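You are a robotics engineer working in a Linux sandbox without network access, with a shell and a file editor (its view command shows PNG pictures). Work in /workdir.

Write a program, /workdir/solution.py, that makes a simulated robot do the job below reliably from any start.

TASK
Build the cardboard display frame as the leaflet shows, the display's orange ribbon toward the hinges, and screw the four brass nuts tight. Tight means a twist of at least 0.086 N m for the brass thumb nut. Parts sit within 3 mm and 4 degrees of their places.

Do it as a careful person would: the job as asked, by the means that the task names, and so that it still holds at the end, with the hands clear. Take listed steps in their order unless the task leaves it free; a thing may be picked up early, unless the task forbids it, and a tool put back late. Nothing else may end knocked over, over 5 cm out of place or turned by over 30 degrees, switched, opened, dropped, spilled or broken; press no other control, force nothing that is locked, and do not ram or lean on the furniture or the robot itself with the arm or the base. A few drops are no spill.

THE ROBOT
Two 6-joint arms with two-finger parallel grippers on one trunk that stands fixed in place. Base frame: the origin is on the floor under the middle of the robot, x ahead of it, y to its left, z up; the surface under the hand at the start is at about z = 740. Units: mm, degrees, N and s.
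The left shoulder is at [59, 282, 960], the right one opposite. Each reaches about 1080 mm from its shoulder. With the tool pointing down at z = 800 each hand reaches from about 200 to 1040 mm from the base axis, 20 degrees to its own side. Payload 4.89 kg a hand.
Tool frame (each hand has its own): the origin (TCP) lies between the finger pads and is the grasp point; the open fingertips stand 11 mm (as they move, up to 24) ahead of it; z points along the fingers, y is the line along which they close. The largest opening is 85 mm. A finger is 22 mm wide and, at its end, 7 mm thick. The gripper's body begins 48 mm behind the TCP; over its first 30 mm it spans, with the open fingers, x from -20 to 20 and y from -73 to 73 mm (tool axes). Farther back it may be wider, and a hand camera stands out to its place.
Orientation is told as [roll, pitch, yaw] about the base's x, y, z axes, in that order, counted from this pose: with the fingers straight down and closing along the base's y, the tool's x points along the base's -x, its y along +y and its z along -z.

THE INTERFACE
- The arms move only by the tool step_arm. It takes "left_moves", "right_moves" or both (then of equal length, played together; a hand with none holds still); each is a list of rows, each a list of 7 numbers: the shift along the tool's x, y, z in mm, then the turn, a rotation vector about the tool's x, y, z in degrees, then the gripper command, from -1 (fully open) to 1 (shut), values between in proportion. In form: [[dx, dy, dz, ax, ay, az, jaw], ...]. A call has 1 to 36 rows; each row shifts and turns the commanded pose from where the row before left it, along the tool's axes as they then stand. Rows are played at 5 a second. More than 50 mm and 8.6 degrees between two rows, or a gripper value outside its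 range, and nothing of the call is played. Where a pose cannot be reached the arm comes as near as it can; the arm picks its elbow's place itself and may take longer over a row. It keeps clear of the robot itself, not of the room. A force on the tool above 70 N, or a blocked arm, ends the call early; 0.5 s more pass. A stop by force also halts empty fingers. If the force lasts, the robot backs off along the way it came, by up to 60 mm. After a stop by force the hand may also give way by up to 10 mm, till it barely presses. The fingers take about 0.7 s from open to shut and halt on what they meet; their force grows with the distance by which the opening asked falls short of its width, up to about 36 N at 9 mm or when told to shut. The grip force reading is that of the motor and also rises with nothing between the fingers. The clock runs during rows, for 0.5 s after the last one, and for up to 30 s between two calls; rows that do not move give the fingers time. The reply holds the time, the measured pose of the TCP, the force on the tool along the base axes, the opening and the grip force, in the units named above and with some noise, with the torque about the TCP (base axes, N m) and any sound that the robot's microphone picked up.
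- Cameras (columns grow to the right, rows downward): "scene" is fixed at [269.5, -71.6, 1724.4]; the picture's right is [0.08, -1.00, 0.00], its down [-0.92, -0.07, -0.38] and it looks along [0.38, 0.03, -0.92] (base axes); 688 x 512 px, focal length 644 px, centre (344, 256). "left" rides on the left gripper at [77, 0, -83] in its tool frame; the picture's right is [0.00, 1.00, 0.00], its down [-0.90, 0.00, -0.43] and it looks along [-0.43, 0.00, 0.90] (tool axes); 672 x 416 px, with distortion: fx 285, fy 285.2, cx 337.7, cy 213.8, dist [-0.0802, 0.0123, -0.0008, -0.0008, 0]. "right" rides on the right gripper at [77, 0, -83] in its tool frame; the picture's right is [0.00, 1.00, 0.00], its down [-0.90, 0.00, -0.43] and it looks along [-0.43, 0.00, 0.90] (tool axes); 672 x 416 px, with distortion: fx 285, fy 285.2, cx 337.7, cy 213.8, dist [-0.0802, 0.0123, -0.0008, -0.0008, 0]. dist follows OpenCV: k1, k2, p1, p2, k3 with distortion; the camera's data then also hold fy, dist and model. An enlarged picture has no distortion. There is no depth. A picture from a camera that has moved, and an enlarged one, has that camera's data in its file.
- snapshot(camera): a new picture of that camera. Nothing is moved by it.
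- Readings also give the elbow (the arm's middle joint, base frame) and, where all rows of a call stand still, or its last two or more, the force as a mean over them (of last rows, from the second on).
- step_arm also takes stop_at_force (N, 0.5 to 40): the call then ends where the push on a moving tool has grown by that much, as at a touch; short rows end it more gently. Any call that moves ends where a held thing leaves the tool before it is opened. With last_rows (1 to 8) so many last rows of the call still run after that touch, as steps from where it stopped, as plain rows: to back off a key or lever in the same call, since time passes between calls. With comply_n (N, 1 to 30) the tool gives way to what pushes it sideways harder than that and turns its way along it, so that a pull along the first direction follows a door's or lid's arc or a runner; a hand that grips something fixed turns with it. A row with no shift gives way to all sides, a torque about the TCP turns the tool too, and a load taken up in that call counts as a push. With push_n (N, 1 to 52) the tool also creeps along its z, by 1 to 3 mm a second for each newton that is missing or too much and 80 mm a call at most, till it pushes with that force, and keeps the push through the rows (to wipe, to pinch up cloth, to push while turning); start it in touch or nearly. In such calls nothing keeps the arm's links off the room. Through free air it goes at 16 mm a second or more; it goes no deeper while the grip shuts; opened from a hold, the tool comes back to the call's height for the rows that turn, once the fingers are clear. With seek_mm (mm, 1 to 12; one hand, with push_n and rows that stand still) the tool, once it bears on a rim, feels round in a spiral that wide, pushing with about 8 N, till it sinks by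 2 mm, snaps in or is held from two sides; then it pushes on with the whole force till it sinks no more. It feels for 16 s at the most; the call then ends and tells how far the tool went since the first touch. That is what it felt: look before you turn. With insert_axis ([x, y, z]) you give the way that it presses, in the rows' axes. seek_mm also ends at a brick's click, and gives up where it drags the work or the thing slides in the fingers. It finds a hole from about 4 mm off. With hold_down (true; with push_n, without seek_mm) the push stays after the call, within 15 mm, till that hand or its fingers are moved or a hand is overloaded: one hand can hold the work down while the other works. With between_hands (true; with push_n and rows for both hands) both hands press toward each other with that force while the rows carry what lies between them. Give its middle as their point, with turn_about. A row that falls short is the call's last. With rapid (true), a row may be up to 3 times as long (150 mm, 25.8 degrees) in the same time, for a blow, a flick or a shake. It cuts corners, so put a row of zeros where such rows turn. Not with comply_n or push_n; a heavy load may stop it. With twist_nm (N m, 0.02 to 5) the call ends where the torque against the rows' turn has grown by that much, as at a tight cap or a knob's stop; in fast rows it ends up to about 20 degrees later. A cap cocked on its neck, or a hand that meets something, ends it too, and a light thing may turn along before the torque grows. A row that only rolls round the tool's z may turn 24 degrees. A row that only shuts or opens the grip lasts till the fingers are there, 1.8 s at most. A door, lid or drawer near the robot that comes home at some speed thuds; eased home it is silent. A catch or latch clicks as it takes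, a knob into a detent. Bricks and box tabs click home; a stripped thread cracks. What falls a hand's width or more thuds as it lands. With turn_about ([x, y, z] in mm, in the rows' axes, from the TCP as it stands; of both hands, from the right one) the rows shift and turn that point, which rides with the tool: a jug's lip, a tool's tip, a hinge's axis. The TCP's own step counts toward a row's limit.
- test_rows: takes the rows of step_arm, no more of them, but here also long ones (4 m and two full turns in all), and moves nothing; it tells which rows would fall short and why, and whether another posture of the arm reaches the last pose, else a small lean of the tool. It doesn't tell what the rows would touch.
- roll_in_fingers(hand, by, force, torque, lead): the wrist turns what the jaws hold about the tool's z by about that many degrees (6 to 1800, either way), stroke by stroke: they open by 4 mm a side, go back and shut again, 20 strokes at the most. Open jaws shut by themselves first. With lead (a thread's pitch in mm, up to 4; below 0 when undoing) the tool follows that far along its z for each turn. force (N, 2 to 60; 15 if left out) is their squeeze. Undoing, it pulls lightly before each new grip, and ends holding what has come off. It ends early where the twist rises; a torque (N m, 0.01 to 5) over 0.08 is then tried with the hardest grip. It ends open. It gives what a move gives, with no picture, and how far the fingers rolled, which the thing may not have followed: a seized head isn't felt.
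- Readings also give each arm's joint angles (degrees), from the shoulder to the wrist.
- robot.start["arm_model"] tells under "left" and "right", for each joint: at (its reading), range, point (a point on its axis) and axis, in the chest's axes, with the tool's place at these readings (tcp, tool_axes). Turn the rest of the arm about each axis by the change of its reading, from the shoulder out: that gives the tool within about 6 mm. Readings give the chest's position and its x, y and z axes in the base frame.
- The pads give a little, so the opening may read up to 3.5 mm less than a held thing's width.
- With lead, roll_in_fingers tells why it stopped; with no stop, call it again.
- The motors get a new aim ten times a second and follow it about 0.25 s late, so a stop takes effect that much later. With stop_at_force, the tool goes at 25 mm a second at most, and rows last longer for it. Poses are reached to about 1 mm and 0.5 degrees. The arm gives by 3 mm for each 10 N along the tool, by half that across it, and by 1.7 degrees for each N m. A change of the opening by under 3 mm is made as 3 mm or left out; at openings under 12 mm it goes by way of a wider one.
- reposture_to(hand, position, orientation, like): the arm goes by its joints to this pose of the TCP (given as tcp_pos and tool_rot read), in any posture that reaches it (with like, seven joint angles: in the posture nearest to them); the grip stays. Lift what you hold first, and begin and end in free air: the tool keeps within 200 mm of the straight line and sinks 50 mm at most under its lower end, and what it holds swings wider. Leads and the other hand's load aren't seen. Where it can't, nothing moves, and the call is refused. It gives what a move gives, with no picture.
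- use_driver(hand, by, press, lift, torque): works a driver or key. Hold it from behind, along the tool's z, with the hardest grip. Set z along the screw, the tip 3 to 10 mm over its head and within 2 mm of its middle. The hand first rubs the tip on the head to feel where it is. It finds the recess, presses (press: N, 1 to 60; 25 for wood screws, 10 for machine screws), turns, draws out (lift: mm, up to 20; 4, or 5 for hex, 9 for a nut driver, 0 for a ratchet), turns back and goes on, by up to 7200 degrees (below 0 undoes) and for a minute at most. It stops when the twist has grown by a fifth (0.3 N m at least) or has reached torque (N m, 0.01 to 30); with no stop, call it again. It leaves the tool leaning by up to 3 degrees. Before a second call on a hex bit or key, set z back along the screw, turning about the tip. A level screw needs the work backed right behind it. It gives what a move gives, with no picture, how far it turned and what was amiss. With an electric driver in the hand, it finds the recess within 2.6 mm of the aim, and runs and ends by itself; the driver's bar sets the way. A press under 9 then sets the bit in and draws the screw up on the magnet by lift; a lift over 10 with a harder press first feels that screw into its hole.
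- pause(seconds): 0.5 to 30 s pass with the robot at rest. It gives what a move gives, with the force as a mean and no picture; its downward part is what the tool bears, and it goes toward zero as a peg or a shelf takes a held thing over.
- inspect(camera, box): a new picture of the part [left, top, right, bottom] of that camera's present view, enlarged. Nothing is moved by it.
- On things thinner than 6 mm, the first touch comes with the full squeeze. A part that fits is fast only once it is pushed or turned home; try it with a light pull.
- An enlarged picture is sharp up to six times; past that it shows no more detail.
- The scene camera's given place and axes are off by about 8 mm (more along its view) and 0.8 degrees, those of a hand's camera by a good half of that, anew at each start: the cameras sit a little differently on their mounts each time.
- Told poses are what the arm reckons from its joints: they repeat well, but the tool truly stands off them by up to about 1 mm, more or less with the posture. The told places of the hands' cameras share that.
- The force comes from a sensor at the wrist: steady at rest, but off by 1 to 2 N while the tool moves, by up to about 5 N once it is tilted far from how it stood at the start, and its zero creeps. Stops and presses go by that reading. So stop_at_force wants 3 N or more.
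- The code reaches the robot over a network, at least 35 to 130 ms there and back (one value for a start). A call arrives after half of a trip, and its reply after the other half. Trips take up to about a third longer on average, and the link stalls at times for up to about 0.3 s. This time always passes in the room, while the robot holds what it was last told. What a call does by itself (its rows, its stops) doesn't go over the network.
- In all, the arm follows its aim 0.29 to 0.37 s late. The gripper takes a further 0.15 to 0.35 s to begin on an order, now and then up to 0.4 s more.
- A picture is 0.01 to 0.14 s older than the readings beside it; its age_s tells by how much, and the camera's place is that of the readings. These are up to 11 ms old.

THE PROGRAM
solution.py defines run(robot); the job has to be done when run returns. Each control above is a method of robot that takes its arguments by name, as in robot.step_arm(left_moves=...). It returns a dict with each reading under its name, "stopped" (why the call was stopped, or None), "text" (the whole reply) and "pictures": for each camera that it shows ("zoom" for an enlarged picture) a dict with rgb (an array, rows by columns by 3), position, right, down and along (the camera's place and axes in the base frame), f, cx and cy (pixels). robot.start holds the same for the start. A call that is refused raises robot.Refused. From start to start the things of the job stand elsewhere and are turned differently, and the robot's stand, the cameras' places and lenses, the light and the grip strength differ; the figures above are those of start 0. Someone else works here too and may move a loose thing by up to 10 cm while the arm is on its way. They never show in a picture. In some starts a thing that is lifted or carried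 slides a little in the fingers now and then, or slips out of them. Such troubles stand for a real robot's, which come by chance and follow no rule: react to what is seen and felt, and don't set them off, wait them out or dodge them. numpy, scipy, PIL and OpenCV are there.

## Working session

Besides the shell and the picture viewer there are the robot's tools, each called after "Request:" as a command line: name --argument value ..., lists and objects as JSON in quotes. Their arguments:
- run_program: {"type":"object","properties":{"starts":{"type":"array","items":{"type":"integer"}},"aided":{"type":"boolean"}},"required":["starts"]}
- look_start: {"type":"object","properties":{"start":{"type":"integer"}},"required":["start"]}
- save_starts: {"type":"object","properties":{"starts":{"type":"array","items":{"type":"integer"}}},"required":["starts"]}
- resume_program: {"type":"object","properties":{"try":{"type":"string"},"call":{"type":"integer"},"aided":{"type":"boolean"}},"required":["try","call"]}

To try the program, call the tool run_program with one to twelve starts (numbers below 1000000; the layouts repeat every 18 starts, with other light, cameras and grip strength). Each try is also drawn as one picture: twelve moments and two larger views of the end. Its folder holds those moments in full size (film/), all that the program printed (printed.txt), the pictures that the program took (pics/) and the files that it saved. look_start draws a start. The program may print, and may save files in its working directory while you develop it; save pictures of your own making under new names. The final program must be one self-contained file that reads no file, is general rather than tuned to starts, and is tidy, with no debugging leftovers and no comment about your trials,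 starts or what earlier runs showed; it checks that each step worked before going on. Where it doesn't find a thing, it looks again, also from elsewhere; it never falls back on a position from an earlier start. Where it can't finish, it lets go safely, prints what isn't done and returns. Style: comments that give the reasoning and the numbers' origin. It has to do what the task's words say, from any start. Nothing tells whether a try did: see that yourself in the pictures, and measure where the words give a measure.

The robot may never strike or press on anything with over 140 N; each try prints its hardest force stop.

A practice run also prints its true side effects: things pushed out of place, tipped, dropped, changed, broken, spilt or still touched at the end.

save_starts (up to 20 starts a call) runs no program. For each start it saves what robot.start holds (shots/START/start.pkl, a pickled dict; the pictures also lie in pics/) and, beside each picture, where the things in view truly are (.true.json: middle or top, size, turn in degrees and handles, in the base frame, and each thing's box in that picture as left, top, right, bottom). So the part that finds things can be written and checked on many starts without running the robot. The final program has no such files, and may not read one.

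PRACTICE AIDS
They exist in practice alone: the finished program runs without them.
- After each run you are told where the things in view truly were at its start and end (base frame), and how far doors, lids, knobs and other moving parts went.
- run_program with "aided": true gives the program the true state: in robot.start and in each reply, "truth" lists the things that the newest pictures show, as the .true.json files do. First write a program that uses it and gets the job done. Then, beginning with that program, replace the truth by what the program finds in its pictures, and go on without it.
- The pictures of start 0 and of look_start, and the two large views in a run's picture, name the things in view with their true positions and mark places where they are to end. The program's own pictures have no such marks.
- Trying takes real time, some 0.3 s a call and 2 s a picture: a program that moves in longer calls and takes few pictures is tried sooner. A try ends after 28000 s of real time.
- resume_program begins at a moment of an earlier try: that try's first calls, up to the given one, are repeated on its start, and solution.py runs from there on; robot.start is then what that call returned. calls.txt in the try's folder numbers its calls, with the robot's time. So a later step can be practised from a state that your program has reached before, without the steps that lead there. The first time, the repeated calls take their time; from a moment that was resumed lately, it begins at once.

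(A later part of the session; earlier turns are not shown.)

```bash
cd /workdir; wc -l src/*.py; cat src/a_head.py src/b_vision.py
```

```text
  116 src/a_head.py
  510 src/b_vision.py
  281 src/c_arm.py
  219 src/d_bench.py
  263 src/e_layers.py
  399 src/f_nuts.py
 1788 total
"""Builds the cardboard display frame and screws its four thumb nuts tight.

The leaflet's order is kept: two brown spacers on the back plate's studs, the display with its
ribbon toward the hinges, two white frames, the green bezel, four nuts. The scene camera tells
roughly where things lie; all that is touched is first measured by the hand's own camera.
Lengths are in mm, angles in degrees. The parts' sizes are measured from enlarged pictures.
"""

import itertools
from collections import namedtuple
from contextlib import suppress
from functools import cached_property

import cv2
import numpy as np
from scipy import fft, ndimage
from scipy.spatial.transform import Rotation

TABLE_Z = 740.0
UP = np.array([0.0, 0.0, 1.0])
TOOL_DOWN = np.diag([-1.0, 1.0, -1.0])
FULL_OPEN = 85.0


CLOCK, SHOT = [0.0], [0]  #D
LOG, say = [], print  #D
def log(*words): LOG or LOG.append(open("log.txt", "w")); say("%.0f/%d" % (CLOCK[0], SHOT[0]), *words, file=LOG[0], flush=True)  #D
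def print(*words): log("PRINT", *words); "Noticed" in str(words) or say(*words)  #D
def fmt(T): return "%s yaw %.2f tilt %.2f" % (T[:3, 3].round(2), yaw_of(T), tilt_of(T))  #D
np.set_printoptions(suppress=True, linewidth=200)  #D
class Recorder:  #D
    def __init__(self, robot):  #D
        self.robot, self.start, self.Refused = robot, robot.start, robot.Refused  #D
        self.keep("start", {}, robot.start)  #D
    def keep(self, name, arguments, reply):  #D
        slim = {k: v for k, v in reply.items() if k != "pictures"}  #D
        if name in ("start", "inspect"): slim["pictures"] = {c: {k: v for k, v in p.items() if k != "rgb"} for c, p in reply["pictures"].items()}  #D
        with open("replies.pkl", "ab") as file: __import__("pickle").dump((name, arguments, slim), file)  #D
        return reply  #D
    def __getattr__(self, name): return lambda **arguments: self.keep(name, arguments, getattr(self.robot, name)(**arguments))  #D
class Trouble(Exception):
    """A step did not work; the text says what was seen or felt."""


# ---------------------------------------------------------------- poses (4 x 4 matrices)

def unit(v):
    return v / np.linalg.norm(v, axis=-1, keepdims=True)


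def wrap(angle, period=360.0):
    return (angle + period / 2) % period - period / 2


def heading(yaw):
    return np.stack([np.cos(np.radians(yaw)), np.sin(np.radians(yaw)), np.zeros_like(yaw, float)], -1)


def turn(rotvec):
    return cv2.Rodrigues(np.radians(np.asarray(rotvec, float)))[0]


def rotvec_of(rotation):
    return Rotation.from_matrix(rotation).as_rotvec(degrees=True)


def pose(position=(0, 0, 0), rotation=None):
    result = np.eye(4)
    result[:3, 3] = position
    if rotation is not None:
        result[:3, :3] = rotation
    return result


def flat_pose(position, yaw):
    return pose(position, turn([0, 0, yaw]))


def nudge(six):
    """The pose of a shift (first three) and a rotation vector (last three)."""
    return pose(six[:3], turn(six[3:]))


def inverse(frame):
    return pose(-frame[:3, :3].T @ frame[:3, 3], frame[:3, :3].T)


def carry(frame, points):
    return np.asarray(points, float) @ frame[:3, :3].T + frame[:3, 3]


def raised(frame, height):
    return pose([0, 0, height]) @ frame


def yaw_of(frame):
    return np.degrees(np.arctan2(frame[1, 0], frame[0, 0]))


def tilt_of(frame):
    return np.degrees(np.arccos(np.clip(frame[2, 2], -1, 1)))


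def gap(a, b):
    """Distance and angle between two poses."""
    return np.linalg.norm(a[:3, 3] - b[:3, 3]), np.linalg.norm(rotvec_of(a[:3, :3].T @ b[:3, :3]))


def level_gap(a, b):
    return np.linalg.norm(a[:2, 3] - b[:2, 3])


def tool_axes(yaw, lean=0.0, roll=0.0):
    """Fingers down; a positive lean, about the closing line, lifts the camera's side."""
    return turn([0, 0, yaw]) @ TOOL_DOWN @ turn([0, lean, 0]) @ turn([roll, 0, 0])


# ---------------------------------------------------------------- pictures

def yellowness(rgb):
    """About 0.2 on the table, up to 0.9 on wood and card, from 1.2 on brass."""
    r, g, b = np.moveaxis(np.maximum(rgb, 0.0) + 2.0, -1, 0)
    return np.minimum(0.5 * np.log(r * g / b ** 2), 1.4)


class View:
    """An enlarged picture: a plain pinhole view with its camera's pose."""

    def __init__(self, picture, correction=np.eye(4)):
        self.rgb = cv2.GaussianBlur(np.asarray(picture["rgb"], np.float32), (0, 0), 0.7)
        axes = np.array([picture["right"], picture["down"], picture["along"]], float).T
        self.told = pose(picture["position"], Rotation.from_matrix(axes).as_matrix())
        self.camera = self.told @ correction
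        self.f = picture["f"]
        # The given centre counts from the pixels' corner, array indices from their middle.
        self.centre = np.array([picture["cx"], picture["cy"]]) - 0.5
        # On a log scale an edge is as strong in shade as in light.
        self.log = np.log(self.rgb + 12.0)

    @property
    def eye(self):
        return self.camera[:3, 3]

    @cached_property
    def nut_cues(self):
        """Yellowness, which falls at a nut's contour, and brightness, which falls at its bore.
        Where brass mirrors the lamp it burns out to white, so what outshines the table counts as yellow."""
        light = self.rgb[..., :2].min(-1)
        glare = np.clip((light - max(195.0, np.percentile(light, 80) + 15.0)) / 35.0, 0.0, 1.0)
        yellow = np.minimum(yellowness(self.rgb) + 1.2 * glare, 1.4)
        return cv2.GaussianBlur(np.dstack([yellow, self.log[..., :2].mean(-1)]).astype(np.float32), (0, 0), 1.0)

    def project(self, points, camera=None):
        camera = self.camera if camera is None else camera
        q = (np.asarray(points, float) - camera[:3, 3]) @ camera[:3, :3]
        return self.centre + self.f * q[..., :2] / np.maximum(q[..., 2:], 1.0)

    def holds(self, pixels, margin=1.0):
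        size = np.array(self.rgb.shape[1::-1])
        return np.all((pixels >= margin) & (pixels <= size - 1 - margin), axis=-1)

    def shows(self, points):
        return self.holds(self.project(points), 3.0)

    @staticmethod
    def sample(image, pixels):
        grid = np.asarray(pixels, np.float32).reshape(len(pixels), -1, 2)
        values = cv2.remap(image, grid[..., 0], grid[..., 1], cv2.INTER_LINEAR, borderMode=cv2.BORDER_REPLICATE)
        return values.reshape(np.shape(pixels)[:-1] + image.shape[2:])


class Plan:
    """A level square around a point as the views show it from straight above, on a regular grid."""

    def __init__(self, views, middle, half, cell):
        self.views, self.cell = views, cell
        steps = np.arange(-half, half + cell / 2, cell)
        self.points = middle + np.stack(np.meshgrid(steps, steps, [0.0], indexing="ij"), -1)[:, :, 0]
        self.seen = np.zeros(self.points.shape[:2], bool)
        self.rgb = np.zeros(self.seen.shape + (3,), np.float32)
        self.slopes = np.zeros(self.seen.shape + (2, 3), np.float32)
        for view in views:
            pixels = view.project(self.points)
            fresh = view.holds(pixels, 3) & ~self.seen
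            if not fresh.any():
                continue
            # Each view is smoothed to the grid and differenced alone, so seams make no edges.
            size = view.f * cell / np.linalg.norm(self.points[fresh].mean(0) - view.eye)
            rgb = view.sample(cv2.GaussianBlur(view.rgb, (0, 0), max(0.3, 0.4 * size)), pixels)
            self.slopes[fresh] = np.stack(np.gradient(np.log(rgb + 12.0), axis=(0, 1)), -2)[fresh]
            self.rgb[fresh] = rgb[fresh]
            self.seen |= fresh

    @cached_property
    def directions(self):
        """Edge directions as complex numbers of twice the angle, of length 1 on any clear edge."""
        field = ((self.slopes[..., 0, :] + 1j * self.slopes[..., 1, :]) ** 2).mean(-1)
        return ndimage.gaussian_filter(field / (np.abs(field) + 0.035 ** 2), 0.7).astype(np.complex64)

    def ring(self, inner, outer):
        """Weights of a mean over a ring, and the offsets that they belong to as complex numbers."""
        count = int(outer / self.cell)
        x, y = self.cell * np.mgrid[-count:count + 1, -count:count + 1]
        weights = (np.hypot(x, y) >= inner) & (np.hypot(x, y) <= outer)
        return weights / weights.sum(), x + 1j * y

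    def ring_mean(self, image, inner, outer):
        return cv2.filter2D(image, -1, self.ring(inner, outer)[0])

    def roundness(self, radius):
        """Near 1 at the middle of a circular edge of that radius."""
        weights, offsets = self.ring(radius - 0.9, radius + 0.9)
        stencil = weights * np.exp(2j * np.angle(offsets))
        return sum(cv2.filter2D(part(self.directions).copy(), -1, part(stencil).copy()) for part in (np.real, np.imag))

    def clutter(self):
        """Where the plan shows anything but the bare table, whose colour is the commonest one."""
        log = np.log(self.rgb + 12.0)
        odd = log - np.median(log[self.seen], axis=0)
        shade = odd.mean(-1, keepdims=True)
        edges = np.sqrt((self.slopes ** 2).sum(-2).mean(-1)) / self.cell
        return ~self.seen | (np.abs(odd - shade).max(-1) > 0.11) | (np.abs(shade[..., 0]) > 0.7) | (edges > 0.07)

    def peaks(self, score, least):
        """Indices of the local best scores, 7 mm or more apart, best first."""
        tops = np.argwhere((score == ndimage.maximum_filter(score, int(14 / self.cell))) & (score > least))
        return sorted(map(tuple, tops), key=lambda index: -score[index])


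# ---------------------------------------------------------------- fitting shapes to edges

# Found edges: their points in the shape's frame, their pixels, the picture's normals there in mm
# per pixel, and the number that could have been found.
Edges = namedtuple("Edges", "points pixels normals possible")


class Sections:
    """Short picture lines across a shape's edges. Each row of the shape holds an edge point,
    the direction from which the line comes, and the direction of the edge."""

    def __init__(self, view, rows, frame, reach):
        self.view, self.points = view, rows[:, 0]
        self.at = view.project(carry(frame, self.points))
        self.along = view.project(carry(frame, self.points + 0.3 * rows[:, 2])) - self.at
        out = view.project(carry(frame, self.points - rows[:, 1])) - self.at
        normal = unit(self.along[:, ::-1] * [1, -1] + 1e-9)
        scale = (out * normal).sum(1)
        self.normal, self.scale = normal * np.sign(scale)[:, None], np.abs(scale) + 1e-6
        half = np.clip(reach * self.scale, 2.5, 60.0)
        self.steps = np.arange(-np.ceil(half.max()) - 2, np.ceil(half.max()) + 2.1, 0.5)
        self.lines = self.at[:, None] + self.steps[:, None] * self.normal[:, None]
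        self.usable = (np.abs(self.steps) <= half[:, None]) & view.holds(self.lines, 3)

    def profiles(self, image):
        return sum(self.view.sample(image, self.lines + k * self.along[:, None]) for k in (-1, 0, 1)) / 3

    def edges(self, found, index, slope):
        """The edges at the crest of the slope next to each index, to a fraction of a pixel."""
        rows = np.flatnonzero(found)
        nearby = np.clip(index[rows, None] + np.arange(-2, 3), 1, len(self.steps) - 2)
        index = nearby[np.arange(len(rows)), slope[rows[:, None], nearby].argmax(1)]
        left, middle, right = (slope[rows, index + k] for k in (-1, 0, 1))
        offset = self.steps[index] + np.clip(0.25 * (left - right) / np.minimum(left - 2 * middle + right, -1e-6), -0.3, 0.3)
        return Edges(self.points[rows], self.at[rows] + offset[:, None] * self.normal[rows],
                     self.normal[rows] / self.scale[rows, None], self.view.holds(self.at, 3).sum())


def has_colour(rgb, colour):
    """Loose tests on colour ratios, which hold under any of the room's lights."""
    r, g, b = np.moveaxis(np.maximum(rgb, 0.0) + 6.0, -1, 0)
    # In bright light red is clipped first; on these warm colours it is to green as green is to blue.
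    r = np.where(r > 250.0, np.maximum(r, g * g / b), r)
    tests = {"brown": (r > 1.2 * g) & (g > 1.15 * b) & (r > 1.65 * b) & (r > 35),
             "orange": (r > 1.45 * g) & (r > 2.3 * b) & (r > 55),
             "green": (g > 1.05 * r) & (g > 1.3 * b),
             "white": (r < 1.65 * b) & (g < 1.1 * r) & (g > 0.95 * b) & (g > 60),
             "grey": (r < 1.9 * b),
             "black": (r < 1.9 * b) & (g < 75)}
    return np.select([np.asarray(colour) == name for name in tests], list(tests.values()), True)


def first_steps(sections, colour):
    """The first clear step that leaves the colour: a top face's own border, not its side wall's."""
    profile = sections.profiles(sections.view.rgb)
    slope = 2 * np.sqrt((np.gradient(np.log(profile + 12.0), axis=1) ** 2).mean(-1))
    peak = (slope >= np.roll(slope, 1, 1)) & (slope > np.roll(slope, -1, 1)) & sections.usable
    peak &= has_colour(np.roll(profile, 4, axis=1), colour)
    peak &= (slope > 0.028) & (slope > 0.35 * (slope * peak).max(1, keepdims=True))
    # The log scale draws a blurred edge toward its dark side; plain brightness tells its place.
    return sections.edges(peak.any(1), peak.argmax(1), np.sqrt((np.gradient(profile, axis=1) ** 2).mean(-1)))


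def edge_misfit(view, frame, edges, camera=None):
    return ((view.project(carry(frame, edges.points), camera) - edges.pixels) * edges.normals).sum(1)


def solve(misfit, softness, prior, rounds=4):
    """Gauss-Newton from zero. misfit gives measurements, of which stray ones count for little
    (Cauchy weights), and conditions that always count."""
    x = np.zeros(len(prior))
    for _ in range(rounds):
        measured, wanted = misfit(x)
        residual = np.concatenate([measured, wanted])
        weight = np.concatenate([1 / (1 + (measured / softness) ** 2), np.ones(len(wanted))])
        jacobian = np.stack([(np.concatenate(misfit(x + 0.01 * step)) - residual) / 0.01 for step in np.eye(len(x))], 1)
        normal = jacobian.T @ (jacobian * weight[:, None]) + np.diag(prior + 1e-4)
        x = x - np.linalg.solve(normal, jacobian.T @ (weight * residual) + prior * x)
    return x


def lies_level(frame):
    return 8.0 * np.degrees(frame[:2, 2])


def keeps_plane(reference):
    def conditions(frame):
        return np.append(lies_level(frame), 10.0 * (frame[2, 3] - reference[2, 3]))
    return conditions


def fit(views, shape, frame, reaches=None, conditions=None):
    """Draws the shape's pose onto its edges, sought within ever shorter reaches (mm).
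    Gives the pose and the share of the edges in view that agree with it."""
    for reach in reaches or shape.reaches:
        found = [shape.edges(view, frame, reach) for view in views]
        if sum(len(edges.points) for edges in found) < 15:
            return frame, 0.0

        def misfit(x, start=frame, found=found):
            moved = start @ nudge(x)
            measured = np.concatenate([edge_misfit(view, moved, edges) for view, edges in zip(views, found)])
< truncated lines 339-342 >
...alg.norm(edges.normals, axis=1)).sum()
                 for view, edges in zip(views, found))
    return frame, agreed / max(sum(edges.possible for edges in found), shape.least_edges)


# ---------------------------------------------------------------- the flat parts

HOLES = np.array([[68.0, 31.0, 0.0], [68.0, -31.0, 0.0], [-68.0, -31.0, 0.0], [-68.0, 31.0, 0.0]])
STUD_TOP = 26.0


def rectangle_edges(half_x, half_y, face_inside, centre=(0.0, 0.0), spacing=3.0):
    rows = []
    for axis, sign in itertools.product((0, 1), (-1, 1)):
        half = (half_x, half_y)
        reach = half[1 - axis] - 2.5
        for along in np.linspace(-reach, reach, int(2 * reach / spacing) + 1):
            point, inward = np.array([*centre, 0.0]), np.zeros(3)
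            point[axis] += sign * half[axis]
            point[1 - axis] += along
            inward[axis] = -sign if face_inside else sign
            rows.append([point, inward, np.cross(UP, inward)])
    return np.array(rows)


def circle_edges(centre, radius, count, face_inside):
    out = heading(np.arange(count) * 360.0 / count)
    return np.stack([centre + radius * out, -out if face_inside else out, np.cross(UP, out)], 1)


def grid_points(xs, ys):
    return np.array([[x, y, 0.0] for x in xs for y in ys])


class Part:
    """A flat part. Its frame lies in the middle of its top face, x along its length.

    groups are edge rows with their face's colour and the range of reaches that they are good for;
    faces are points with the colour that they show.
    """

    reaches = (6.0, 4.0, 2.0, 1.2, 0.8)
    # Height and tilt are held back while the edges are still uncertain.
    caution = 0.02 * np.array([0, 0, 1, 1, 1, 0])

    def __init__(self, name, half, thickness, groups, faces, period=180.0, least_share=0.6, roughness=0.12):
        self.name, self.half, self.thickness, self.faces = name, np.array(half), thickness, faces
        self.period, self.least_share, self.roughness = period, least_share, roughness
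        self.rows = np.concatenate([rows for rows, _, _ in groups])
        self.colour = np.concatenate([[colour] * len(rows) for rows, colour, _ in groups])
        self.ranges = np.concatenate([[span] * len(rows) for rows, _, span in groups])
        self.corners = grid_points((-half[0], half[0]), (-half[1], half[1]))
        self.least_edges = 0.6 * (self.ranges[:, 0] == 0).sum()

    def edges(self, view, frame, reach):
        good = (self.ranges[:, 0] <= reach) & (reach <= self.ranges[:, 1])
        return first_steps(Sections(view, self.rows[good], frame, reach), self.colour[good, None])

    def face_share(self, views, frame):
        """How much of its least fitting face shows the right colour."""
        shares = [1.0]
        for points, colour in self.faces:
            pixels = [view.project(carry(frame, points)) for view in views]
            right = [view.holds(at) & has_colour(view.sample(view.rgb, at), colour) for view, at in zip(views, pixels)]
            shares.append(np.any(right, axis=0).mean())
        return min(shares)

    def shows_green(self, view, frame):
        """Whether the bezel's green shows just inside the part's edges, as when it lies on them."""
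        pixels = view.project(carry(frame, self.rows[:, 0] + 2.0 * self.rows[:, 1]))
        return (view.holds(pixels) & has_colour(view.sample(view.rgb, pixels), "green")).sum() >= 3

    def matches(self, plan, count):
        """The poses at which the outline best meets the plan's edge directions. All sheets have the
        same outline, so the faces' colours have a say in the order."""
        size = plan.seen.shape[0]
        shape = [fft.next_fast_len(size + int(self.half[0] / plan.cell))] * 2
        field = fft.fft2(plan.directions, shape)
        points, normals = (self.rows[self.ranges[:, 1] > 3, k] @ [1, 1j, 0] for k in (0, 1))
        best, best_yaw = np.full((size, size), -1.0, np.float32), np.zeros((size, size))
        for yaw in np.arange(0.0, self.period, 3.0):
            spin = np.exp(1j * np.radians(yaw))
            cells = points * spin / plan.cell
            stencil = np.zeros(shape, np.complex64)
            np.add.at(stencil, (np.rint(cells.real).astype(int), np.rint(cells.imag).astype(int)), (normals * spin) ** 2)
            score = fft.ifft2(field * np.conj(fft.fft2(stencil))).real[:size, :size] / len(points)
            best_yaw[score > best] = yaw
            best = np.maximum(best, score)
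        found = [(best[index], flat_pose(plan.points[index], best_yaw[index])) for index in plan.peaks(best, 0.15)[:5 * count]]
        found.sort(key=lambda match: -match[0] * (0.5 + self.face_share(plan.views, match[1])))
        return [frame for _, frame in found[:count]]

    def confirm(self, views, guess, reaches=None, conditions=None):
        """The part's pose near the guess and the share of its edges, which is 0 if it is not there.
        Glare can bleach a face, so the more edges agree, the less is asked of the colours."""
        views = [view for view in views if view.shows(carry(guess, self.rows[:, 0])).any()]
        frame, share = fit(views, self, guess, reaches, conditions)
        return frame, share * (share > self.least_share and share + 0.4 * self.face_share(views, frame) > 0.84)

    def follow(self, view, frame, reaches=None):
        """The new pose of a part that was just seen there, or None. Its long edges alone, which
        also fit a part that has slid lengthwise, make up a third of all."""
        frame, share = fit([view], self, frame, reaches)
        log("      follow share %.2f" % share)  #D
        return frame if share > 0.45 else None

    def search(self, views, plan, count=6):
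        """All such parts in the plan, the clearest first."""
        found = []
        for frame, share in sorted((self.confirm(views, guess) for guess in self.matches(plan, count)), key=lambda result: -result[1]):
            if share and all(level_gap(frame, other) > 30.0 for other in found):
                found.append(frame)
        return found

    def sight(self, view, guess, radius):
        """Yields the parts of this kind that one view shows near the guess, level or aslant."""
        for height in (0.0, 14.0, -12.0):
            plan = Plan([view], guess[:3, 3] + height * UP, radius + 85.0, 1.5)
            for match, slant in itertools.product(self.matches(plan, 3), ((0, 0), (0, 10), (0, -10), (16, 0), (-16, 0))):
                frame, share = self.confirm([view], match @ nudge([0, 0, 0, *slant, 0]), (8.0, 6.0) + self.reaches)
                if share and level_gap(frame, guess) < radius:
                    yield frame


def sheet(name, colour, window):
    """The long outer edges carry a 1 mm strip of flutes, so they serve the rough fit alone."""
    outline = rectangle_edges(77.0, 40.0, True)
    ends = outline[:, 1, 0] != 0
    holes = np.concatenate([circle_edges(hole, 2.75, 16, False) for hole in HOLES])
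    bars = np.concatenate([grid_points(np.linspace(-55, 55, 8), (-32, 32)), grid_points((-69, 69), (-16, 0, 16))])
    return Part(name, (77.0, 39.0), 3.6,
                [(outline[ends], colour, (0, 9)), (outline[~ends], colour, (3, 9)),
                 (rectangle_edges(*window, False), colour, (0, 9)), (holes, colour, (0, 2))], [(bars, colour)])


def display_edges():
    screen = rectangle_edges(57.0, 20.0, True, centre=(0.0, -1.0), spacing=2.0)
    screen = screen[(screen[:, 0, 1] < 0) | (np.abs(screen[:, 0, 0]) > 25.0)]
    ribbon = rectangle_edges(22.1, 5.2, True, centre=(0.0, 18.9), spacing=2.0)
    # Glare turns the black screen to any grey.
    return [(screen, "grey", (0, 9)), (ribbon, "brown", (0, 4))]


SPACER = sheet("brown spacer", "brown", (50.0, 18.0))
FRAME = sheet("white frame", "white", (61.2, 25.2))
BEZEL = sheet("green bezel", "green", (55.0, 19.5))
PLATE = Part("back plate", (77.0, 40.0), 6.0, [(rectangle_edges(77.0, 40.0, True, spacing=2.0), "brown", (0, 9))],
             [(grid_points(np.linspace(-42, 42, 6), np.linspace(-14, 14, 5)), "brown")])
# The layers have half a mm of play, so the outline of the whole stack is that much rougher.
STACK = Part("stack", (77.0, 39.5), None, [(rectangle_edges(77.0, 39.5, True, spacing=2.0), "any", (0, 9))], [],
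             least_share=0.45, roughness=0.5)
DISPLAY = Part("display", (60.0, 24.0), 14.0, display_edges(),
               [(grid_points(np.linspace(-16, 16, 5), (17, 21)), "orange"),
                (grid_points(np.linspace(-48, 48, 7), (-14, -4, 6)), "black")], period=360.0, least_share=0.45)


class Studs:
    """The round tips of studs, 5 mm across, in the plate's frame."""

    reaches = (2.2, 1.5, 1.0, 0.6, 0.4)
    roughness = 0.08
    caution = Part.caution

    def __init__(self, places):
        self.tips = places + STUD_TOP * UP
        self.least_edges = 20 * len(places)

    def edges(self, view, frame, reach):
        eye, rows = carry(inverse(frame), view.eye), []
        for centre in self.tips - 2.5 * UP:
            sight = unit(centre - eye)
            up = unit(UP - sight[2] * sight)
            side = np.cross(sight, up)
            for angle in np.radians(np.linspace(-90, 90, 19)):
                out = np.cos(angle) * up + np.sin(angle) * side
                rows.append([centre + 2.5 * out, out, np.cross(sight, out)])
            rows += [[centre - depth * UP + 2.5 * out, out, up] for depth in (0.8, 1.6, 2.4) for out in (-side, side)]
        return first_steps(Sections(view, np.array(rows), frame, reach), "any")


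class Assembly:
    """Shapes, each with its height over the plate, that are fitted as one."""

    reaches = (2.2, 1.5, 1.0, 0.6)
    roughness, caution = 0.12, Part.caution
    least_edges = 120

    def __init__(self, members):
        self.members = members

    def edges(self, view, frame, reach):
        found = []
        for shape, height in self.members:
            edges = shape.edges(view, frame @ pose(height * UP), reach)
            found.append(edges._replace(points=edges.points + height * UP))
        *arrays, possible = zip(*found)
        return Edges(*map(np.concatenate, arrays), sum(possible))


def hinge_contrast(views, plate):
    """How much more edge there is where the hinges belong (two 32 mm leaves on the +y side)
    than beside them, as a ratio."""
    def edge_strength(xs):
        points = carry(plate, grid_points(xs, np.arange(44.0, 56.0, 0.5)) - 3.0 * UP)
        view = max(views, key=lambda view: view.shows(points).sum())
        across = view.sample(view.log, view.project(points)).reshape(len(xs), -1, 3)
        return np.median(np.abs(np.diff(across, axis=1)).sum((1, 2)))

    leaves = min(edge_strength(sign * np.arange(23.0, 50.0, 2.0)) for sign in (-1, 1))
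    return leaves / (edge_strength(np.arange(-14.0, 15.0, 2.0)) + 0.3)


# ---------------------------------------------------------------- the nuts

NUT_RADIUS = 8.0
NUT_PITCH = 0.8
NUT_TOP, NUT_BOTTOM = 4.5, -7.5


class Nut:
    """A knurl 16 mm across and 9 mm high on a collar 10.6 mm across and 3 mm high. Its frame lies
    in the knurl's middle, z away from the collar."""

    name = "nut"
    reaches = (2.5, 1.5, 1.0, 0.7)
    roughness = 0.25
    caution = np.array([0, 0, 0, 0.002, 0.002, 10.0])
    least_edges = 50
    # Radius of the side, radius of the chamfered rims, lower and upper end.
    bodies = ((7.95, 7.6, -4.4, 4.4), (5.3, 5.2, NUT_BOTTOM, -4.5))

    @staticmethod
    def contour(eye, side, rim, low, high):
        """Of a cylinder: its rims where just one of face and side is in view, and two side lines."""
        rows = []
        for z, face_seen in ((low, eye[2] < low), (high, eye[2] > high)):
            circle = circle_edges(z * UP, rim, 48, True)
            rows += list(circle[(-circle[:, 1] @ eye > rim) != face_seen])
        distance = np.hypot(eye[0], eye[1])
        if distance > 2 * side:
            for out in heading(np.degrees(np.arctan2(eye[1], eye[0]) + np.array([-1, 1]) * np.arccos(side / distance))):
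                rows += [[side * out + z * UP, -out, UP] for z in np.arange(low + 1.2, high - 1.0, 1.5)]
        return np.array(rows)

    def edges(self, view, frame, reach):
        eye = carry(inverse(frame), view.eye)
        contours = [self.contour(eye, *body) for body in self.bodies]
        pixels = [view.project(carry(frame, rows[:, 0])).astype(np.float32) for rows in contours]
        hulls = [cv2.convexHull(at) for at in pixels]
        rows = np.concatenate([rows[[cv2.pointPolygonTest(hull, point.tolist(), False) < 0 for point in at]]
                               for rows, at, hull in zip(contours, pixels, hulls[::-1])])
        outer = len(rows)
        if abs(unit(eye)[2]) > 0.3:
            # On the collar's side the bore begins 0.7 mm down, under a countersink.
            bore = circle_edges(UP * (NUT_TOP if eye[2] > 0 else NUT_BOTTOM + 0.7), 2.85, 32, False)
            rows = np.concatenate([rows, bore])
        sections = Sections(view, rows, frame, reach)
        cues = sections.profiles(view.nut_cues)
        fall = -np.gradient(np.concatenate([cues[:outer, :, 0], cues[outer:, :, 1]]), axis=1) * sections.usable
        return sections.edges(fall.max(1) > 0.012, fall.argmax(1), fall)

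    @staticmethod
    def spots(plan):
        """Places that may be nuts: brass patches of that size with no brass around them, their
        highlights filled in, and, as glare can bleach a whole top, rings around a darker bore."""
        yellow = ndimage.grey_closing(yellowness(plan.rgb), int(5.0 / plan.cell))
        brass = np.clip((yellow - 0.8) / 0.4, 0.0, 1.0)
        patch = ndimage.gaussian_filter(plan.ring_mean(brass, 0.0, 7.5) - 2.0 * plan.ring_mean(brass, 13.0, 17.0), 2.0 / plan.cell)
        light = plan.rgb.mean(-1)
        ring = plan.roundness(7.7) * (plan.ring_mean(light, 0.0, 2.0) < 0.8 * plan.ring_mean(light, 4.0, 6.5))
        return [plan.points[index] for index in plan.peaks(np.maximum(patch, ring), 0.45)]

    def find_pose(self, views, middle):
        """Tries each way a nut can lie: upright, upside down, on its side, on collar and knurl."""
        rests = [(0, 0), (180, 0)] + list(itertools.product((49, 90), range(0, 360, 45)))
        fits = []
        for tilt, azimuth in rests:
            fits.append(fit(views, self, pose(middle, turn(tilt * heading(azimuth))), (3.5,) + self.reaches))
            if len(fits) >= 2 and max(share for _, share in fits) > 0.85:
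                break
        return max(fits, key=lambda result: result[1])


NUT = Nut()


def crossing(eyes, points):
    """The point nearest to the rays from the eyes through the points, and how far they miss it."""
    across = [np.eye(3) - np.outer(ray, ray) for ray in unit(np.array(points) - eyes)]
    point = np.linalg.solve(sum(across) + 1e-6 * np.eye(3), sum(a @ eye for a, eye in zip(across, eyes)) + 1e-6 * np.array(points[0]))
    return point, max(np.linalg.norm(a @ (point - eye)) for a, eye in zip(across, eyes))
```

```bash
cd /workdir; cat src/c_arm.py src/d_bench.py
```

```text
# ---------------------------------------------------------------- an arm and its camera

# Carried things and fingertips stay above this: a nut just begun on its stud reaches 41 mm.
CLEAR_Z = TABLE_Z + 54.0


def finger_reach(opening):
    """How far the fingertips stand ahead of the TCP: they swing on 57 mm links, 11 to 24 mm."""
    return 24.3 - 57.15 * (0.995 - np.sqrt(1 - (opening / 114.3 - 0.096) ** 2))


def fingertips(tool, opening):
    """The corners of the two 22 mm by 7 mm finger ends."""
    sides = [sign * (opening / 2 + thickness) for sign in (-1, 1) for thickness in (0.0, 7.0)]
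    return carry(tool, grid_points((-11.0, 11.0), sides) + finger_reach(opening) * UP)


class Arm:
    def __init__(self, robot, side):
        self.robot, self.side = robot, side
        self.reply = robot.start
        self.aim, self.at_rest = self.tool, True
        self.opening = FULL_OPEN
        # Where to put back what the hand holds if a step fails.
        self.way_back = None
        picture = robot.start["pictures"][side]
        self.lens = {key: picture[key] for key in ("f", "cx", "cy", "dist")}
        self.size = np.array(np.shape(picture["rgb"])[1::-1])
        self.mount = inverse(self.tool) @ View(picture).told
        self.correction = np.eye(4)
        model = robot.start["arm_model"][side]
        points, axes = np.array(model["point"]), np.array(model["axis"])
        self.base = points[0] + robot.start["chest position"]
        in_plane = points - np.outer(points @ axes[1], axes[1])
        self.length = np.linalg.norm(in_plane[3] - in_plane[0]) + np.linalg.norm(in_plane[4] - in_plane[3])
        self.wrist_link = abs((points[6] - points[4]) @ axes[5])
        self.side_step = (points[5] - points[0]) @ axes[1]
        self.hand_length = (np.array(model["tcp"]) - points[5]) @ np.array(model["tool_axes"][2])
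        self.outward = np.sign(self.base[1])
        # Here the arm is out of the other one's way and out of the scene camera's view of the work.
        self.rest = pose([self.base[0] + 320.0, self.base[1] + 30.0 * self.outward, TABLE_Z + 260.0], tool_axes(0.0))

    def read(self, name):
        return np.array(self.reply[f"{self.side}_{name}"], float)

    @property
    def tool(self):
        rotation = Rotation.from_euler("xyz", self.read("tool_rot"), degrees=True).as_matrix()
        return pose(self.read("tcp_pos"), rotation @ TOOL_DOWN)

    def posture(self, tool):
        """For a tool pose: reach to spare, the last joint's turn, the arm's bearing, wrist housings."""
        wrist = tool[:3, 3] - self.hand_length * tool[:3, 2]
        span = wrist - self.base
        distance = max(np.hypot(span[0], span[1]), abs(self.side_step) + 1)
        bearing = np.degrees(np.arctan2(span[1], span[0]) - np.arcsin(self.side_step / distance))
        across = heading(bearing + 90.0)
        link = unit(np.cross(tool[:3, 2], across))
        fore_end = wrist - self.wrist_link * link - self.side_step * across
        stretch = np.linalg.norm(fore_end - self.base)
        twist = np.degrees(np.arctan2(link @ tool[:3, 1], -link @ tool[:3, 0]))
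        return min(self.length - stretch, stretch - 200.0), twist, bearing, np.array([wrist, wrist - self.wrist_link * link, fore_end])

    def bearing(self, point):
        return self.posture(pose(point, TOOL_DOWN))[2]

    def reaches(self, tool):
        """The last joint ends at 175 degrees either way."""
        spare, twist = self.posture(tool)[:2]
        return spare > 8.0 and abs(twist) < 166.0

    def strain(self, tool):
        """How little the pose suits this arm: near the end of its reach, or far on the other's side."""
        return max(0.0, 50.0 - self.posture(tool)[0]) / 5 + max(0.0, -self.outward * tool[1, 3] - 60.0) / 20

    def path(self, start, target, step):
        """Poses on the straight way, turning the way round that the last joint allows."""
        z = start[:3, :3].T @ target[:3, 2]
        axis = np.cross(UP, z)
        swing = axis * np.degrees(np.arctan2(np.linalg.norm(axis), z[2])) / (np.linalg.norm(axis) + 1e-12)
        spin = rotvec_of((start[:3, :3] @ turn(swing)).T @ target[:3, :3])[2]
        (_, twist0, bearing0, _), (_, twist1, bearing1, _) = self.posture(start), self.posture(target)
        wanted = twist1 - twist0 - (bearing1 - bearing0)
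        spin = wanted + wrap(spin - wanted)
        shift = target[:3, 3] - start[:3, 3]
        count = int(max(np.linalg.norm(shift) / step, np.hypot(np.linalg.norm(swing), spin) / 8.0)) + 1
        return [pose(start[:3, 3] + t * shift, start[:3, :3] @ turn(t * swing) @ turn([0, 0, t * spin]))
                for t in np.arange(1, count + 1) / count]

    def call(self, control, **arguments):
        """Gives why the call was stopped, or None. The robot keeps its aim from call to call,
        unless it was stopped or fell short."""
        try:
            self.reply = getattr(self.robot, control)(**arguments)
        except self.robot.Refused as refusal:
            self.aim = self.tool
            raise Trouble(f"the robot refused {control}: {refusal}") from refusal
        self.at_rest = control == "pause"
        distance, angle = gap(self.aim, self.tool)
        if self.reply["stopped"] or distance > 2.0 or angle > 1.0:
            self.aim = self.tool
        if self.reply["stopped"]: log("   stop", self.side, self.reply["t"], self.reply["stopped"][:110], self.read("wrist_force"))  #D
        if "sound" in self.reply["text"] or "hear" in self.reply["text"]: log("   SOUND", [l for l in self.reply["text"].split("\n") if "sound" in l or "hear" in l])  #D
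        CLOCK[0] = self.reply["t"]  #D
        return self.reply["stopped"]

    def play(self, poses, **options):
        for first in range(0, len(poses), 36):
            rows = []
            for target in poses[first:first + 36]:
                step = inverse(self.aim) @ target
                rows.append(np.round([*step[:3, 3], *rotvec_of(step[:3, :3]), 1 - 2 * self.opening / FULL_OPEN], 4).tolist())
                self.aim = target
            stopped = self.call("step_arm", **{f"{self.side}_moves": rows}, **options)
            if stopped:
                return stopped
        return None

    def move(self, *targets, step=40.0, **options):
        legs = zip((self.aim,) + targets, targets)
        return self.play([waypoint for start, end in legs for waypoint in self.path(start, end, step)], **options)

    def settle(self, target):
        """The arm moves in whole mm along the tool's axes and sags a little; one more such step
        is made where it brings the tool nearer."""
        self.move(target, step=10.0)
        error = (inverse(self.tool) @ target)[:3, 3]
        if np.abs(error).max() > 0.65:
            self.move(self.aim @ pose(np.rint(error) * (np.abs(error) > 0.65)))

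    def cleared(self, tool, hang=0.0):
        """The pose, raised if need be so that the fingertips, and a load that hangs lower, clear the work."""
        return raised(tool, max(0.0, CLEAR_Z + hang - fingertips(tool, self.opening)[:, 2].min()))

    def travel(self, target, hang=0.0):
        """Up, across and down."""
        stops = [self.cleared(end, hang) for end in (self.aim, target) if self.cleared(end, hang)[2, 3] > end[2, 3] + 1.0]
        stopped = self.move(*stops, target, step=40.0 if self.way_back is None else 20.0)
        if stopped or gap(self.tool, target)[0] > 6.0:
            raise Trouble(f"the {self.side} hand did not get to {target[:3, 3].round()} ({stopped or 'it fell short'})")

    def lower(self, target, force):
        """Goes slowly to the target; tells whether it met something on the way."""
        stopped = self.move(target, step=3.0, stop_at_force=force)
        if stopped and "force" not in stopped:
            raise Trouble(stopped)
        return bool(stopped)

    def rise(self, height):
        stopped = self.move(raised(self.aim, height), step=10.0)
        if stopped:
            raise Trouble(stopped)

    def grip(self, opening):
        """Five rows give the fingers their 0.7 s and their delay. Gives the opening reached."""
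        self.opening = opening
        self.play([self.aim] * 5)
        return float(self.read("grip_width"))

    def enlarge(self, box):
        """A picture's told place strays from the tool's by a mm or so with the posture. The hand
        moves by the tool's readings, so the place is reckoned from these, once they are at rest."""
        if not self.at_rest:
            self.call("pause", seconds=0.5)
        picture = self.robot.inspect(camera=self.side, box=np.rint(box).astype(int).tolist())["pictures"]["zoom"]
        axes = np.array([picture["right"], picture["down"], picture["along"]]).T
        position = self.read("tcp_pos") + axes @ self.mount[:3, :3].T @ self.mount[:3, 3]
        SHOT[0] += 1  #D
        with open("poses.txt", "a") as file: say(SHOT[0], *position, file=file)  #D
        return View({**picture, "position": position}, self.correction)

    def look(self, points, margin):
        """An enlarged picture that takes in the points, with a margin in mm around them."""
        q = carry(inverse(self.tool @ self.mount @ self.correction), np.reshape(points, (-1, 3)))
        depth = np.maximum(q[:, 2:], 20.0)
        flat = np.clip(np.concatenate([(q[:, :2] + margin) / depth, (q[:, :2] - margin) / depth]), -1.4, 1.4)
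        r2 = (flat ** 2).sum(1, keepdims=True)
        k1, k2 = self.lens["dist"][:2]
        pixels = flat * (1 + k1 * r2 + k2 * r2 ** 2) * self.lens["f"] + [self.lens["cx"], self.lens["cy"]]
        low, high = np.clip(pixels.min(0), 0, self.size), np.clip(pixels.max(0), 0, self.size)
        # The box gets the picture's own shape, and six times is the most that shows more.
        half = self.size / 2 * np.clip(((high - low) / self.size).max(), 1 / 6, 1.0)
        middle = np.clip((low + high) / 2, half, self.size - half)
        return self.enlarge([*(middle - half), *(middle + half)])

    def tool_at(self, view):
        return view.told @ inverse(self.mount)

    def look_at_ends(self, frame, margin=14.0):
        """A sharp picture of each end of a part or of the plate."""
        return [self.look(carry(frame, end), margin) for end in (HOLES[:2], HOLES[2:])]

    def sharpen(self, part, frame):
        """A picture of a whole part tells its height to 2 mm; those of its ends tell it to 0.5."""
        return fit(self.look_at_ends(frame), part, frame, (1.5, 1.0, 0.7))[0]

    def calibration_poses(self, frame):
        """Views of a sheet from two heights, three sides and two slants, which together tell the
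        camera's place on the hand apart from the sheet's place on the table."""
        middle, bearing = frame[:3, 3], self.bearing(frame[:3, 3])
        poses = []
        for swing, height, lean, roll, aside in ((0, 150, 0, 0, 0), (-120, 150, 0, 0, 70), (-120, 50, 0, 0, 0), (0, 50, 0, 0, 0),
                                                 (120, 50, 0, 0, 0), (120, 150, 0, 0, -70), (30, 100, 25, 0, 0), (0, 100, 0, 22, 0)):
            axes = tool_axes(bearing + swing, lean, roll)
            poses.append(pose(middle - height * axes[:, 2] + aside * axes[:, 1], axes))
        return poses

    def calibrate(self, part, frame, poses):
        """The camera's told place is off by several mm; the holes have a quarter of one to spare."""
        self.correction = np.eye(4)
        views, found = [], []
        for tool in poses:
            self.travel(tool)
            view = self.look(carry(frame, part.corners), 18.0 if views else 45.0)
            seen = next(part.sight(view, frame, 45.0), None)
            if seen is None:
                raise Trouble(f"the {part.name} is no longer where it was seen")
            seen = seen @ flat_pose((0, 0, 0), 180.0 * (seen[:3, 0] @ frame[:3, 0] < 0))
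            frame = frame if views else pose([*seen[:2, 3], frame[2, 3]], seen[:3, :3])
            views.append(view)
            found.append(part.edges(view, seen, 1.2))
        correction = np.eye(4)

        def misfit(x):
            return np.concatenate([edge_misfit(view, frame @ nudge(x[6:]), edges, view.told @ correction @ nudge(x[:6]))
                                   for view, edges in zip(views, found)]), np.zeros(0)

        for softness in (3.0, 0.5, 0.15):
            x = solve(misfit, softness, np.zeros(12))
            correction, frame = correction @ nudge(x[:6]), frame @ nudge(x[6:])
            for view in views:
                view.camera = view.told @ correction
            found = [part.edges(view, frame, 1.2) for view in views]
        misfits = [np.abs(edge_misfit(view, frame, edges)) for view, edges in zip(views, found)]
        log("calibrated", self.side, part.name, len(views), correction[:3, 3].round(2), rotvec_of(correction[:3, :3]).round(2), fmt(frame), [(len(m), round(float(np.median(m)), 2)) for m in misfits])  #D
        if any((each < 0.35).sum() < 0.5 * part.least_edges for each in misfits):
            raise Trouble(f"the views of the {part.name} disagree")
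        self.correction = correction


class Room:
    """Where the hands may go. Over the parts, and from them to the arms, the air is free. From
    25 mm outside that ground anything may stand that leans away at 55 degrees, as the leaflet does."""

    # Balls round the fingers, the two knuckles, the gripper's body and the camera (tool axes).
    BALLS = np.array([[0, 0, 0], [0, 48, -55], [0, -48, -55], [0, 0, -90], [78, 0, -92]], float)
    RADII = np.array([14.0, 24.0, 24.0, 42.0, 26.0, 62.0, 62.0, 62.0])

    def __init__(self, arms):
        self.ground = np.array([arm.base[:2] for arm in arms], np.float32)
        self.plate = None

    def include(self, points):
        self.ground = cv2.convexHull(np.concatenate([self.ground, np.asarray(points, np.float32)[:, :2]]))[:, 0]

    def allows(self, arm, tool):
        if not arm.reaches(tool):
            return False
        centres = np.concatenate([carry(tool, self.BALLS), arm.posture(tool)[3]])
        heights = centres[:, 2] - TABLE_Z
        outside = np.array([-cv2.pointPolygonTest(self.ground, centre[:2].tolist(), True) for centre in centres])
        slope = np.radians(55.0)
        free = outside + self.RADII / np.sin(slope) < 25.0 + heights / np.tan(slope)
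        # Loose parts and their rests are up to 16 mm high, the frame with its nuts 41 mm.
        floor = np.full(len(centres), 18.0)
        if self.plate is not None:
            beyond = np.maximum(np.abs(carry(inverse(self.plate), centres)[:, :2]) - PLATE.half, 0.0)
            floor[np.linalg.norm(beyond, axis=1) < self.RADII] = 42.0
        return bool(free.all() and (heights - self.RADII > floor)[1:].all())

    def viewpoint(self, arm, point, height, yaw):
        """Fingers down over the point at that yaw, or as near to that as the arm and the room allow.
        The hand may stand back until the camera sees the point at 48 degrees, between the fingers."""
        options = itertools.product(np.arange(0.0, 1.1 * (83.0 + height) - 76.0, 20.0), range(-180, 180, 15))
        for back, swing in sorted(options, key=lambda option: option[0] + 1.5 * abs(option[1])):
            tool = pose(point + height * UP - back * heading(yaw + swing), tool_axes(yaw + swing))
            if self.allows(arm, tool):
                return tool
        raise Trouble(f"the {arm.side} hand cannot get a view of {point.round()}")


# ---------------------------------------------------------------- the table and what lies on it

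# The leaflet's layers, each with the height of its top face over the plate's. The display's
# flange lies on the spacers, and the two frames pass round it.
LAYERS = ((SPACER, 3.6), (SPACER, 7.2), (DISPLAY, 14.5), (FRAME, 10.8), (FRAME, 14.4), (BEZEL, 18.0))


def tile_boxes(size, count):
    """Boxes that cover a picture, count by count, and overlap by a tenth."""
    tile = np.array(size) / (0.9 * count + 0.1)
    return [[*(0.9 * tile * index), *(0.9 * tile * index + tile)] for index in itertools.product(range(count), repeat=2)]


class Bench:
    """The two arms, the plate with the layers on it so far, and the parts that lie loose."""

    def __init__(self, robot):
        self.robot = robot
        self.arms = [Arm(robot, "left"), Arm(robot, "right")]
        self.active = self.arms[1]
        self.room = Room(self.arms)
        self.level = 0
        self.loose = {part: [] for part, _ in LAYERS}
        # After any surprise, what is known of the loose things' places is not trusted.
        self.stale = True

    @property
    def plate(self):
        """The middle of the plate's top face; y points toward the hinges."""
        return self.room.plate

    @property
    def table_z(self):
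        return self.plate[2, 3] - PLATE.thickness

    def topmost(self, level):
        """The part whose face lies round the studs after so many layers, and that face's height."""
        return [layer for layer in ((PLATE, 0.0),) + LAYERS[:level] if layer[0] is not DISPLAY][-1]

    @property
    def stack_top(self):
        return self.topmost(self.level)[1]

    def attempt(self, step, *arguments):
        """Runs a step; if it fails, lets go safely and gives None."""
        try:
            return step(*arguments)
        except Trouble as trouble:
            print(f"Noticed: {trouble}.")
            log("TROUBLE in", step.__name__)  #D
            self.stale = True
            for arm in self.arms:
                self.let_go(arm)
            return None

    @staticmethod
    def let_go(arm):
        """Puts a load back where it came from, or else straight down, and lifts the hand clear."""
        def holds():
            return arm.grip(arm.opening) > arm.opening + 2.0

        if arm.way_back is not None and holds():
            with suppress(Trouble):
                arm.travel(raised(arm.way_back, 25.0), hang=8.0)
            with suppress(Trouble):
                if holds():
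                    arm.lower(raised(arm.aim, arm.way_back[2, 3] - arm.aim[2, 3] - 1.0), 4.0)
        arm.way_back = None
        with suppress(Trouble):
            if arm.opening > 0.0:
                arm.grip(min(FULL_OPEN, max(arm.opening, arm.read("grip_width")) + 10.0))
            arm.move(arm.cleared(arm.aim), step=10.0)

    @staticmethod
    def park(arm):
        if gap(arm.aim, arm.rest)[0] > 10.0:
            arm.travel(arm.rest)

    def use(self, arm):
        """One arm works at a time; the other waits at its side."""
        self.active = arm
        for other in self.arms:
            if other is not arm:
                self.park(other)
        return arm

    def overviews(self):
        """Pictures of the whole table: from the scene camera and, if more are asked for, from each
        hand at three places, 320 mm up and so above the leaflet."""
        for arm in self.arms:
            self.park(arm)
        size = np.shape(self.robot.start["pictures"]["scene"]["rgb"])[1::-1]
        SHOT[0] += 9  #D
        yield [View(self.robot.inspect(camera="scene", box=np.rint(box).astype(int).tolist())["pictures"]["zoom"])
               for box in tile_boxes(size, 3)]
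        for arm in self.arms:
            arm.opening, sets = FULL_OPEN, []
            arm.travel(raised(arm.rest, 60.0))
            for x, y in ((380.0, 280.0), (380.0, 60.0), (640.0, 140.0)):
                place = np.array([x, y * arm.outward, TABLE_Z + 320.0])
                arm.travel(pose(place, tool_axes(arm.bearing(place))))
                sets.append([arm.enlarge(box) for box in tile_boxes(arm.size, 2)])
            arm.travel(raised(arm.rest, 60.0))
            self.park(arm)
            yield from sets

    @staticmethod
    def table_plan(views, cell):
        """All that the arms can reach, at the height of the parts' tops."""
        return Plan(views, np.array([620.0, 0.0, TABLE_Z + 12.0]), 520.0, cell)

    def find_stack(self, views, plan):
        """The plate under the outline that lies about where it did or has hinges on one side, or None."""
        for guess in STACK.matches(plan, 12):
            top, share = STACK.confirm(views, guess, (6.0, 4.0, 2.0), lies_level)
            for plate in (raised(top, -self.stack_top) @ flat_pose((0, 0, 0), yaw) for yaw in (0, 180)):
                familiar = self.plate is not None and level_gap(plate, self.plate) < 22.0 and gap(plate, self.plate)[1] < 8.0
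                if share and (familiar or hinge_contrast(views, plate) > 1.7):
                    return plate
        return None

    def renew_plate(self, views, plan):
        """Finds the plate in an overview. A hand's measurement is finer and stands unless the plate
        has moved by more than the scene camera errs. Gives the plate as these views show it."""
        seen = self.find_stack(views, plan)
        log("overview plate", None if seen is None else fmt(seen))  #D
        if seen is not None and (self.plate is None or level_gap(seen, self.plate) > 30.0 or gap(seen, self.plate)[1] > 8.0):
            self.room.plate = flat_pose([*seen[:2, 3], TABLE_Z + PLATE.thickness], yaw_of(seen))
            self.room.include(carry(self.plate, PLATE.corners))
        return self.plate if seen is None else seen

    def survey(self, wanted):
        """Renews the list of loose parts, and goes on looking till the plate and the wanted part are seen."""
        parts = list(dict.fromkeys(part for part, _ in LAYERS[self.level:]))
        self.loose = {part: [] for part in self.loose}
        for views in self.overviews():
            plan = self.table_plan(views, 2.0)
            plate = self.renew_plate(views, plan)
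            for part in (part for part in parts if not self.loose[part]):
                for frame in part.search(views, plan, 8):
                    if plate is None or level_gap(frame, plate) > 30.0:
                        # From afar heights are not to be trusted, and places only to some 20 mm.
                        self.loose[part].append(flat_pose([*frame[:2, 3], TABLE_Z + 15.0], yaw_of(frame)))
                        self.room.include(carry(frame, part.corners * [0.75, 0.5, 0.0]))
            log("survey", {part.name: [f[:2, 3].round() for f in frames] for part, frames in self.loose.items()})  #D
            if plate is not None and self.loose[wanted]:
                break
        self.stale = False
        if self.plate is None:
            raise Trouble("the back plate is not to be seen")

    def calibrate(self, arm):
        """On the sheet that this arm can look at from the most sides."""
        if self.stale or not self.loose[SPACER]:
            self.survey(SPACER)
        options = [(part, frame, [tool for tool in arm.calibration_poses(frame) if self.room.allows(arm, tool)])
                   for part in (SPACER, FRAME, BEZEL) for frame in self.loose[part]]
        options = [option for option in options if len(option[2]) >= 6]
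        if not options:
            raise Trouble(f"no sheet lies where the {arm.side} hand can look at it from all sides")
        arm.opening = FULL_OPEN
        self.use(arm).calibrate(*min(options, key=lambda option: arm.strain(option[2][0]) - 5 * len(option[2])))
        return True

    def view_stack(self, arm, end=0):
        """A picture from over the plate's middle, or from over one end (-1 or 1) toward the other."""
        point = carry(self.plate, [50.0 * end, 0.0, 0.0])
        yaw, bearing = yaw_of(self.plate), arm.bearing(point)
        yaw = yaw + 90.0 * (1 + end) if end else bearing + wrap(yaw - bearing, 180.0)
        arm.opening = FULL_OPEN
        arm.travel(self.room.viewpoint(arm, point, 125.0, yaw))
        return arm.look(carry(self.plate, PLATE.corners), 40.0)

    def fit_plate(self, arm, view, level):
        """Renews the plate's pose, with so many layers on it; tells whether that worked.
        The topmost face tells the height best. As it has half a mm of play on the studs,
        their tips then tell the place, until nuts may hide them."""
        part, top = self.topmost(level)
        studs = [Studs(HOLES)] * (level < len(LAYERS))
        outlines = []
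        for guess in (self.plate, self.find_stack([view], Plan([view], self.plate[:3, 3] + top * UP, 130.0, 1.5))):
            if guess is not None:
                face = flat_pose([*guess[:2, 3], self.plate[2, 3] + top], yaw_of(guess))
                outlines.append(fit([view], STACK, face, (6.0, 4.0, 2.0), keeps_plane(face)))
        plate = raised(max(outlines, key=lambda outline: outline[1])[0], -top)
        log("   outline shares", [round(s, 2) for _, s in outlines])  #D
        ends = arm.look_at_ends(raised(plate, (top + STUD_TOP) / 2), 16.0)
        plate, share = fit(ends, Assembly([(part, top)] + [(tips, 0.0) for tips in studs]), plate, conditions=lies_level)
        log("   joint", fmt(plate), "share %.2f" % share)  #D
        for tips in studs:
            plate = fit(ends, tips, plate, (1.0, 0.6, 0.4), keeps_plane(plate))[0]
        log("plate", arm.side, fmt(plate), "share %.2f" % share)  #D
        # The two hands agree on its height within 2 mm; a fit to the foot of a wall is off by 3.6.
        if share < 0.33 or (level and abs(plate[2, 3] - self.plate[2, 3]) > 2.7):
            return False
        self.room.plate = flat_pose(plate[:3, 3], yaw_of(plate))
        return True

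    def stud_shift(self, arm, places):
        """How far these studs' tips show from where the plate was measured, with a load in hand."""
        plate, studs = self.plate, Studs(places)

        def keeps_turn(frame):
            return np.append(keeps_plane(plate)(frame), 8.0 * wrap(yaw_of(frame) - yaw_of(plate)))

        seen, share = fit([arm.look(carry(plate, studs.tips), 10.0)], studs, plate, conditions=keeps_turn)
        shift = (carry(seen, places) - carry(plate, places)).mean(0) * [1.0, 1.0, 0.0]
        log("   near studs", shift.round(2), "share %.2f" % share)  #D
        if share < 0.3 or np.linalg.norm(shift) > 1.8:
            raise Trouble("the plate has moved since it was measured")
        return shift

    def measure_stack(self, arm, end=0):
        view = self.view_stack(arm, end)
        if not self.fit_plate(arm, view, self.level):
            raise Trouble("the stack does not show where and as it should")
        return view
```

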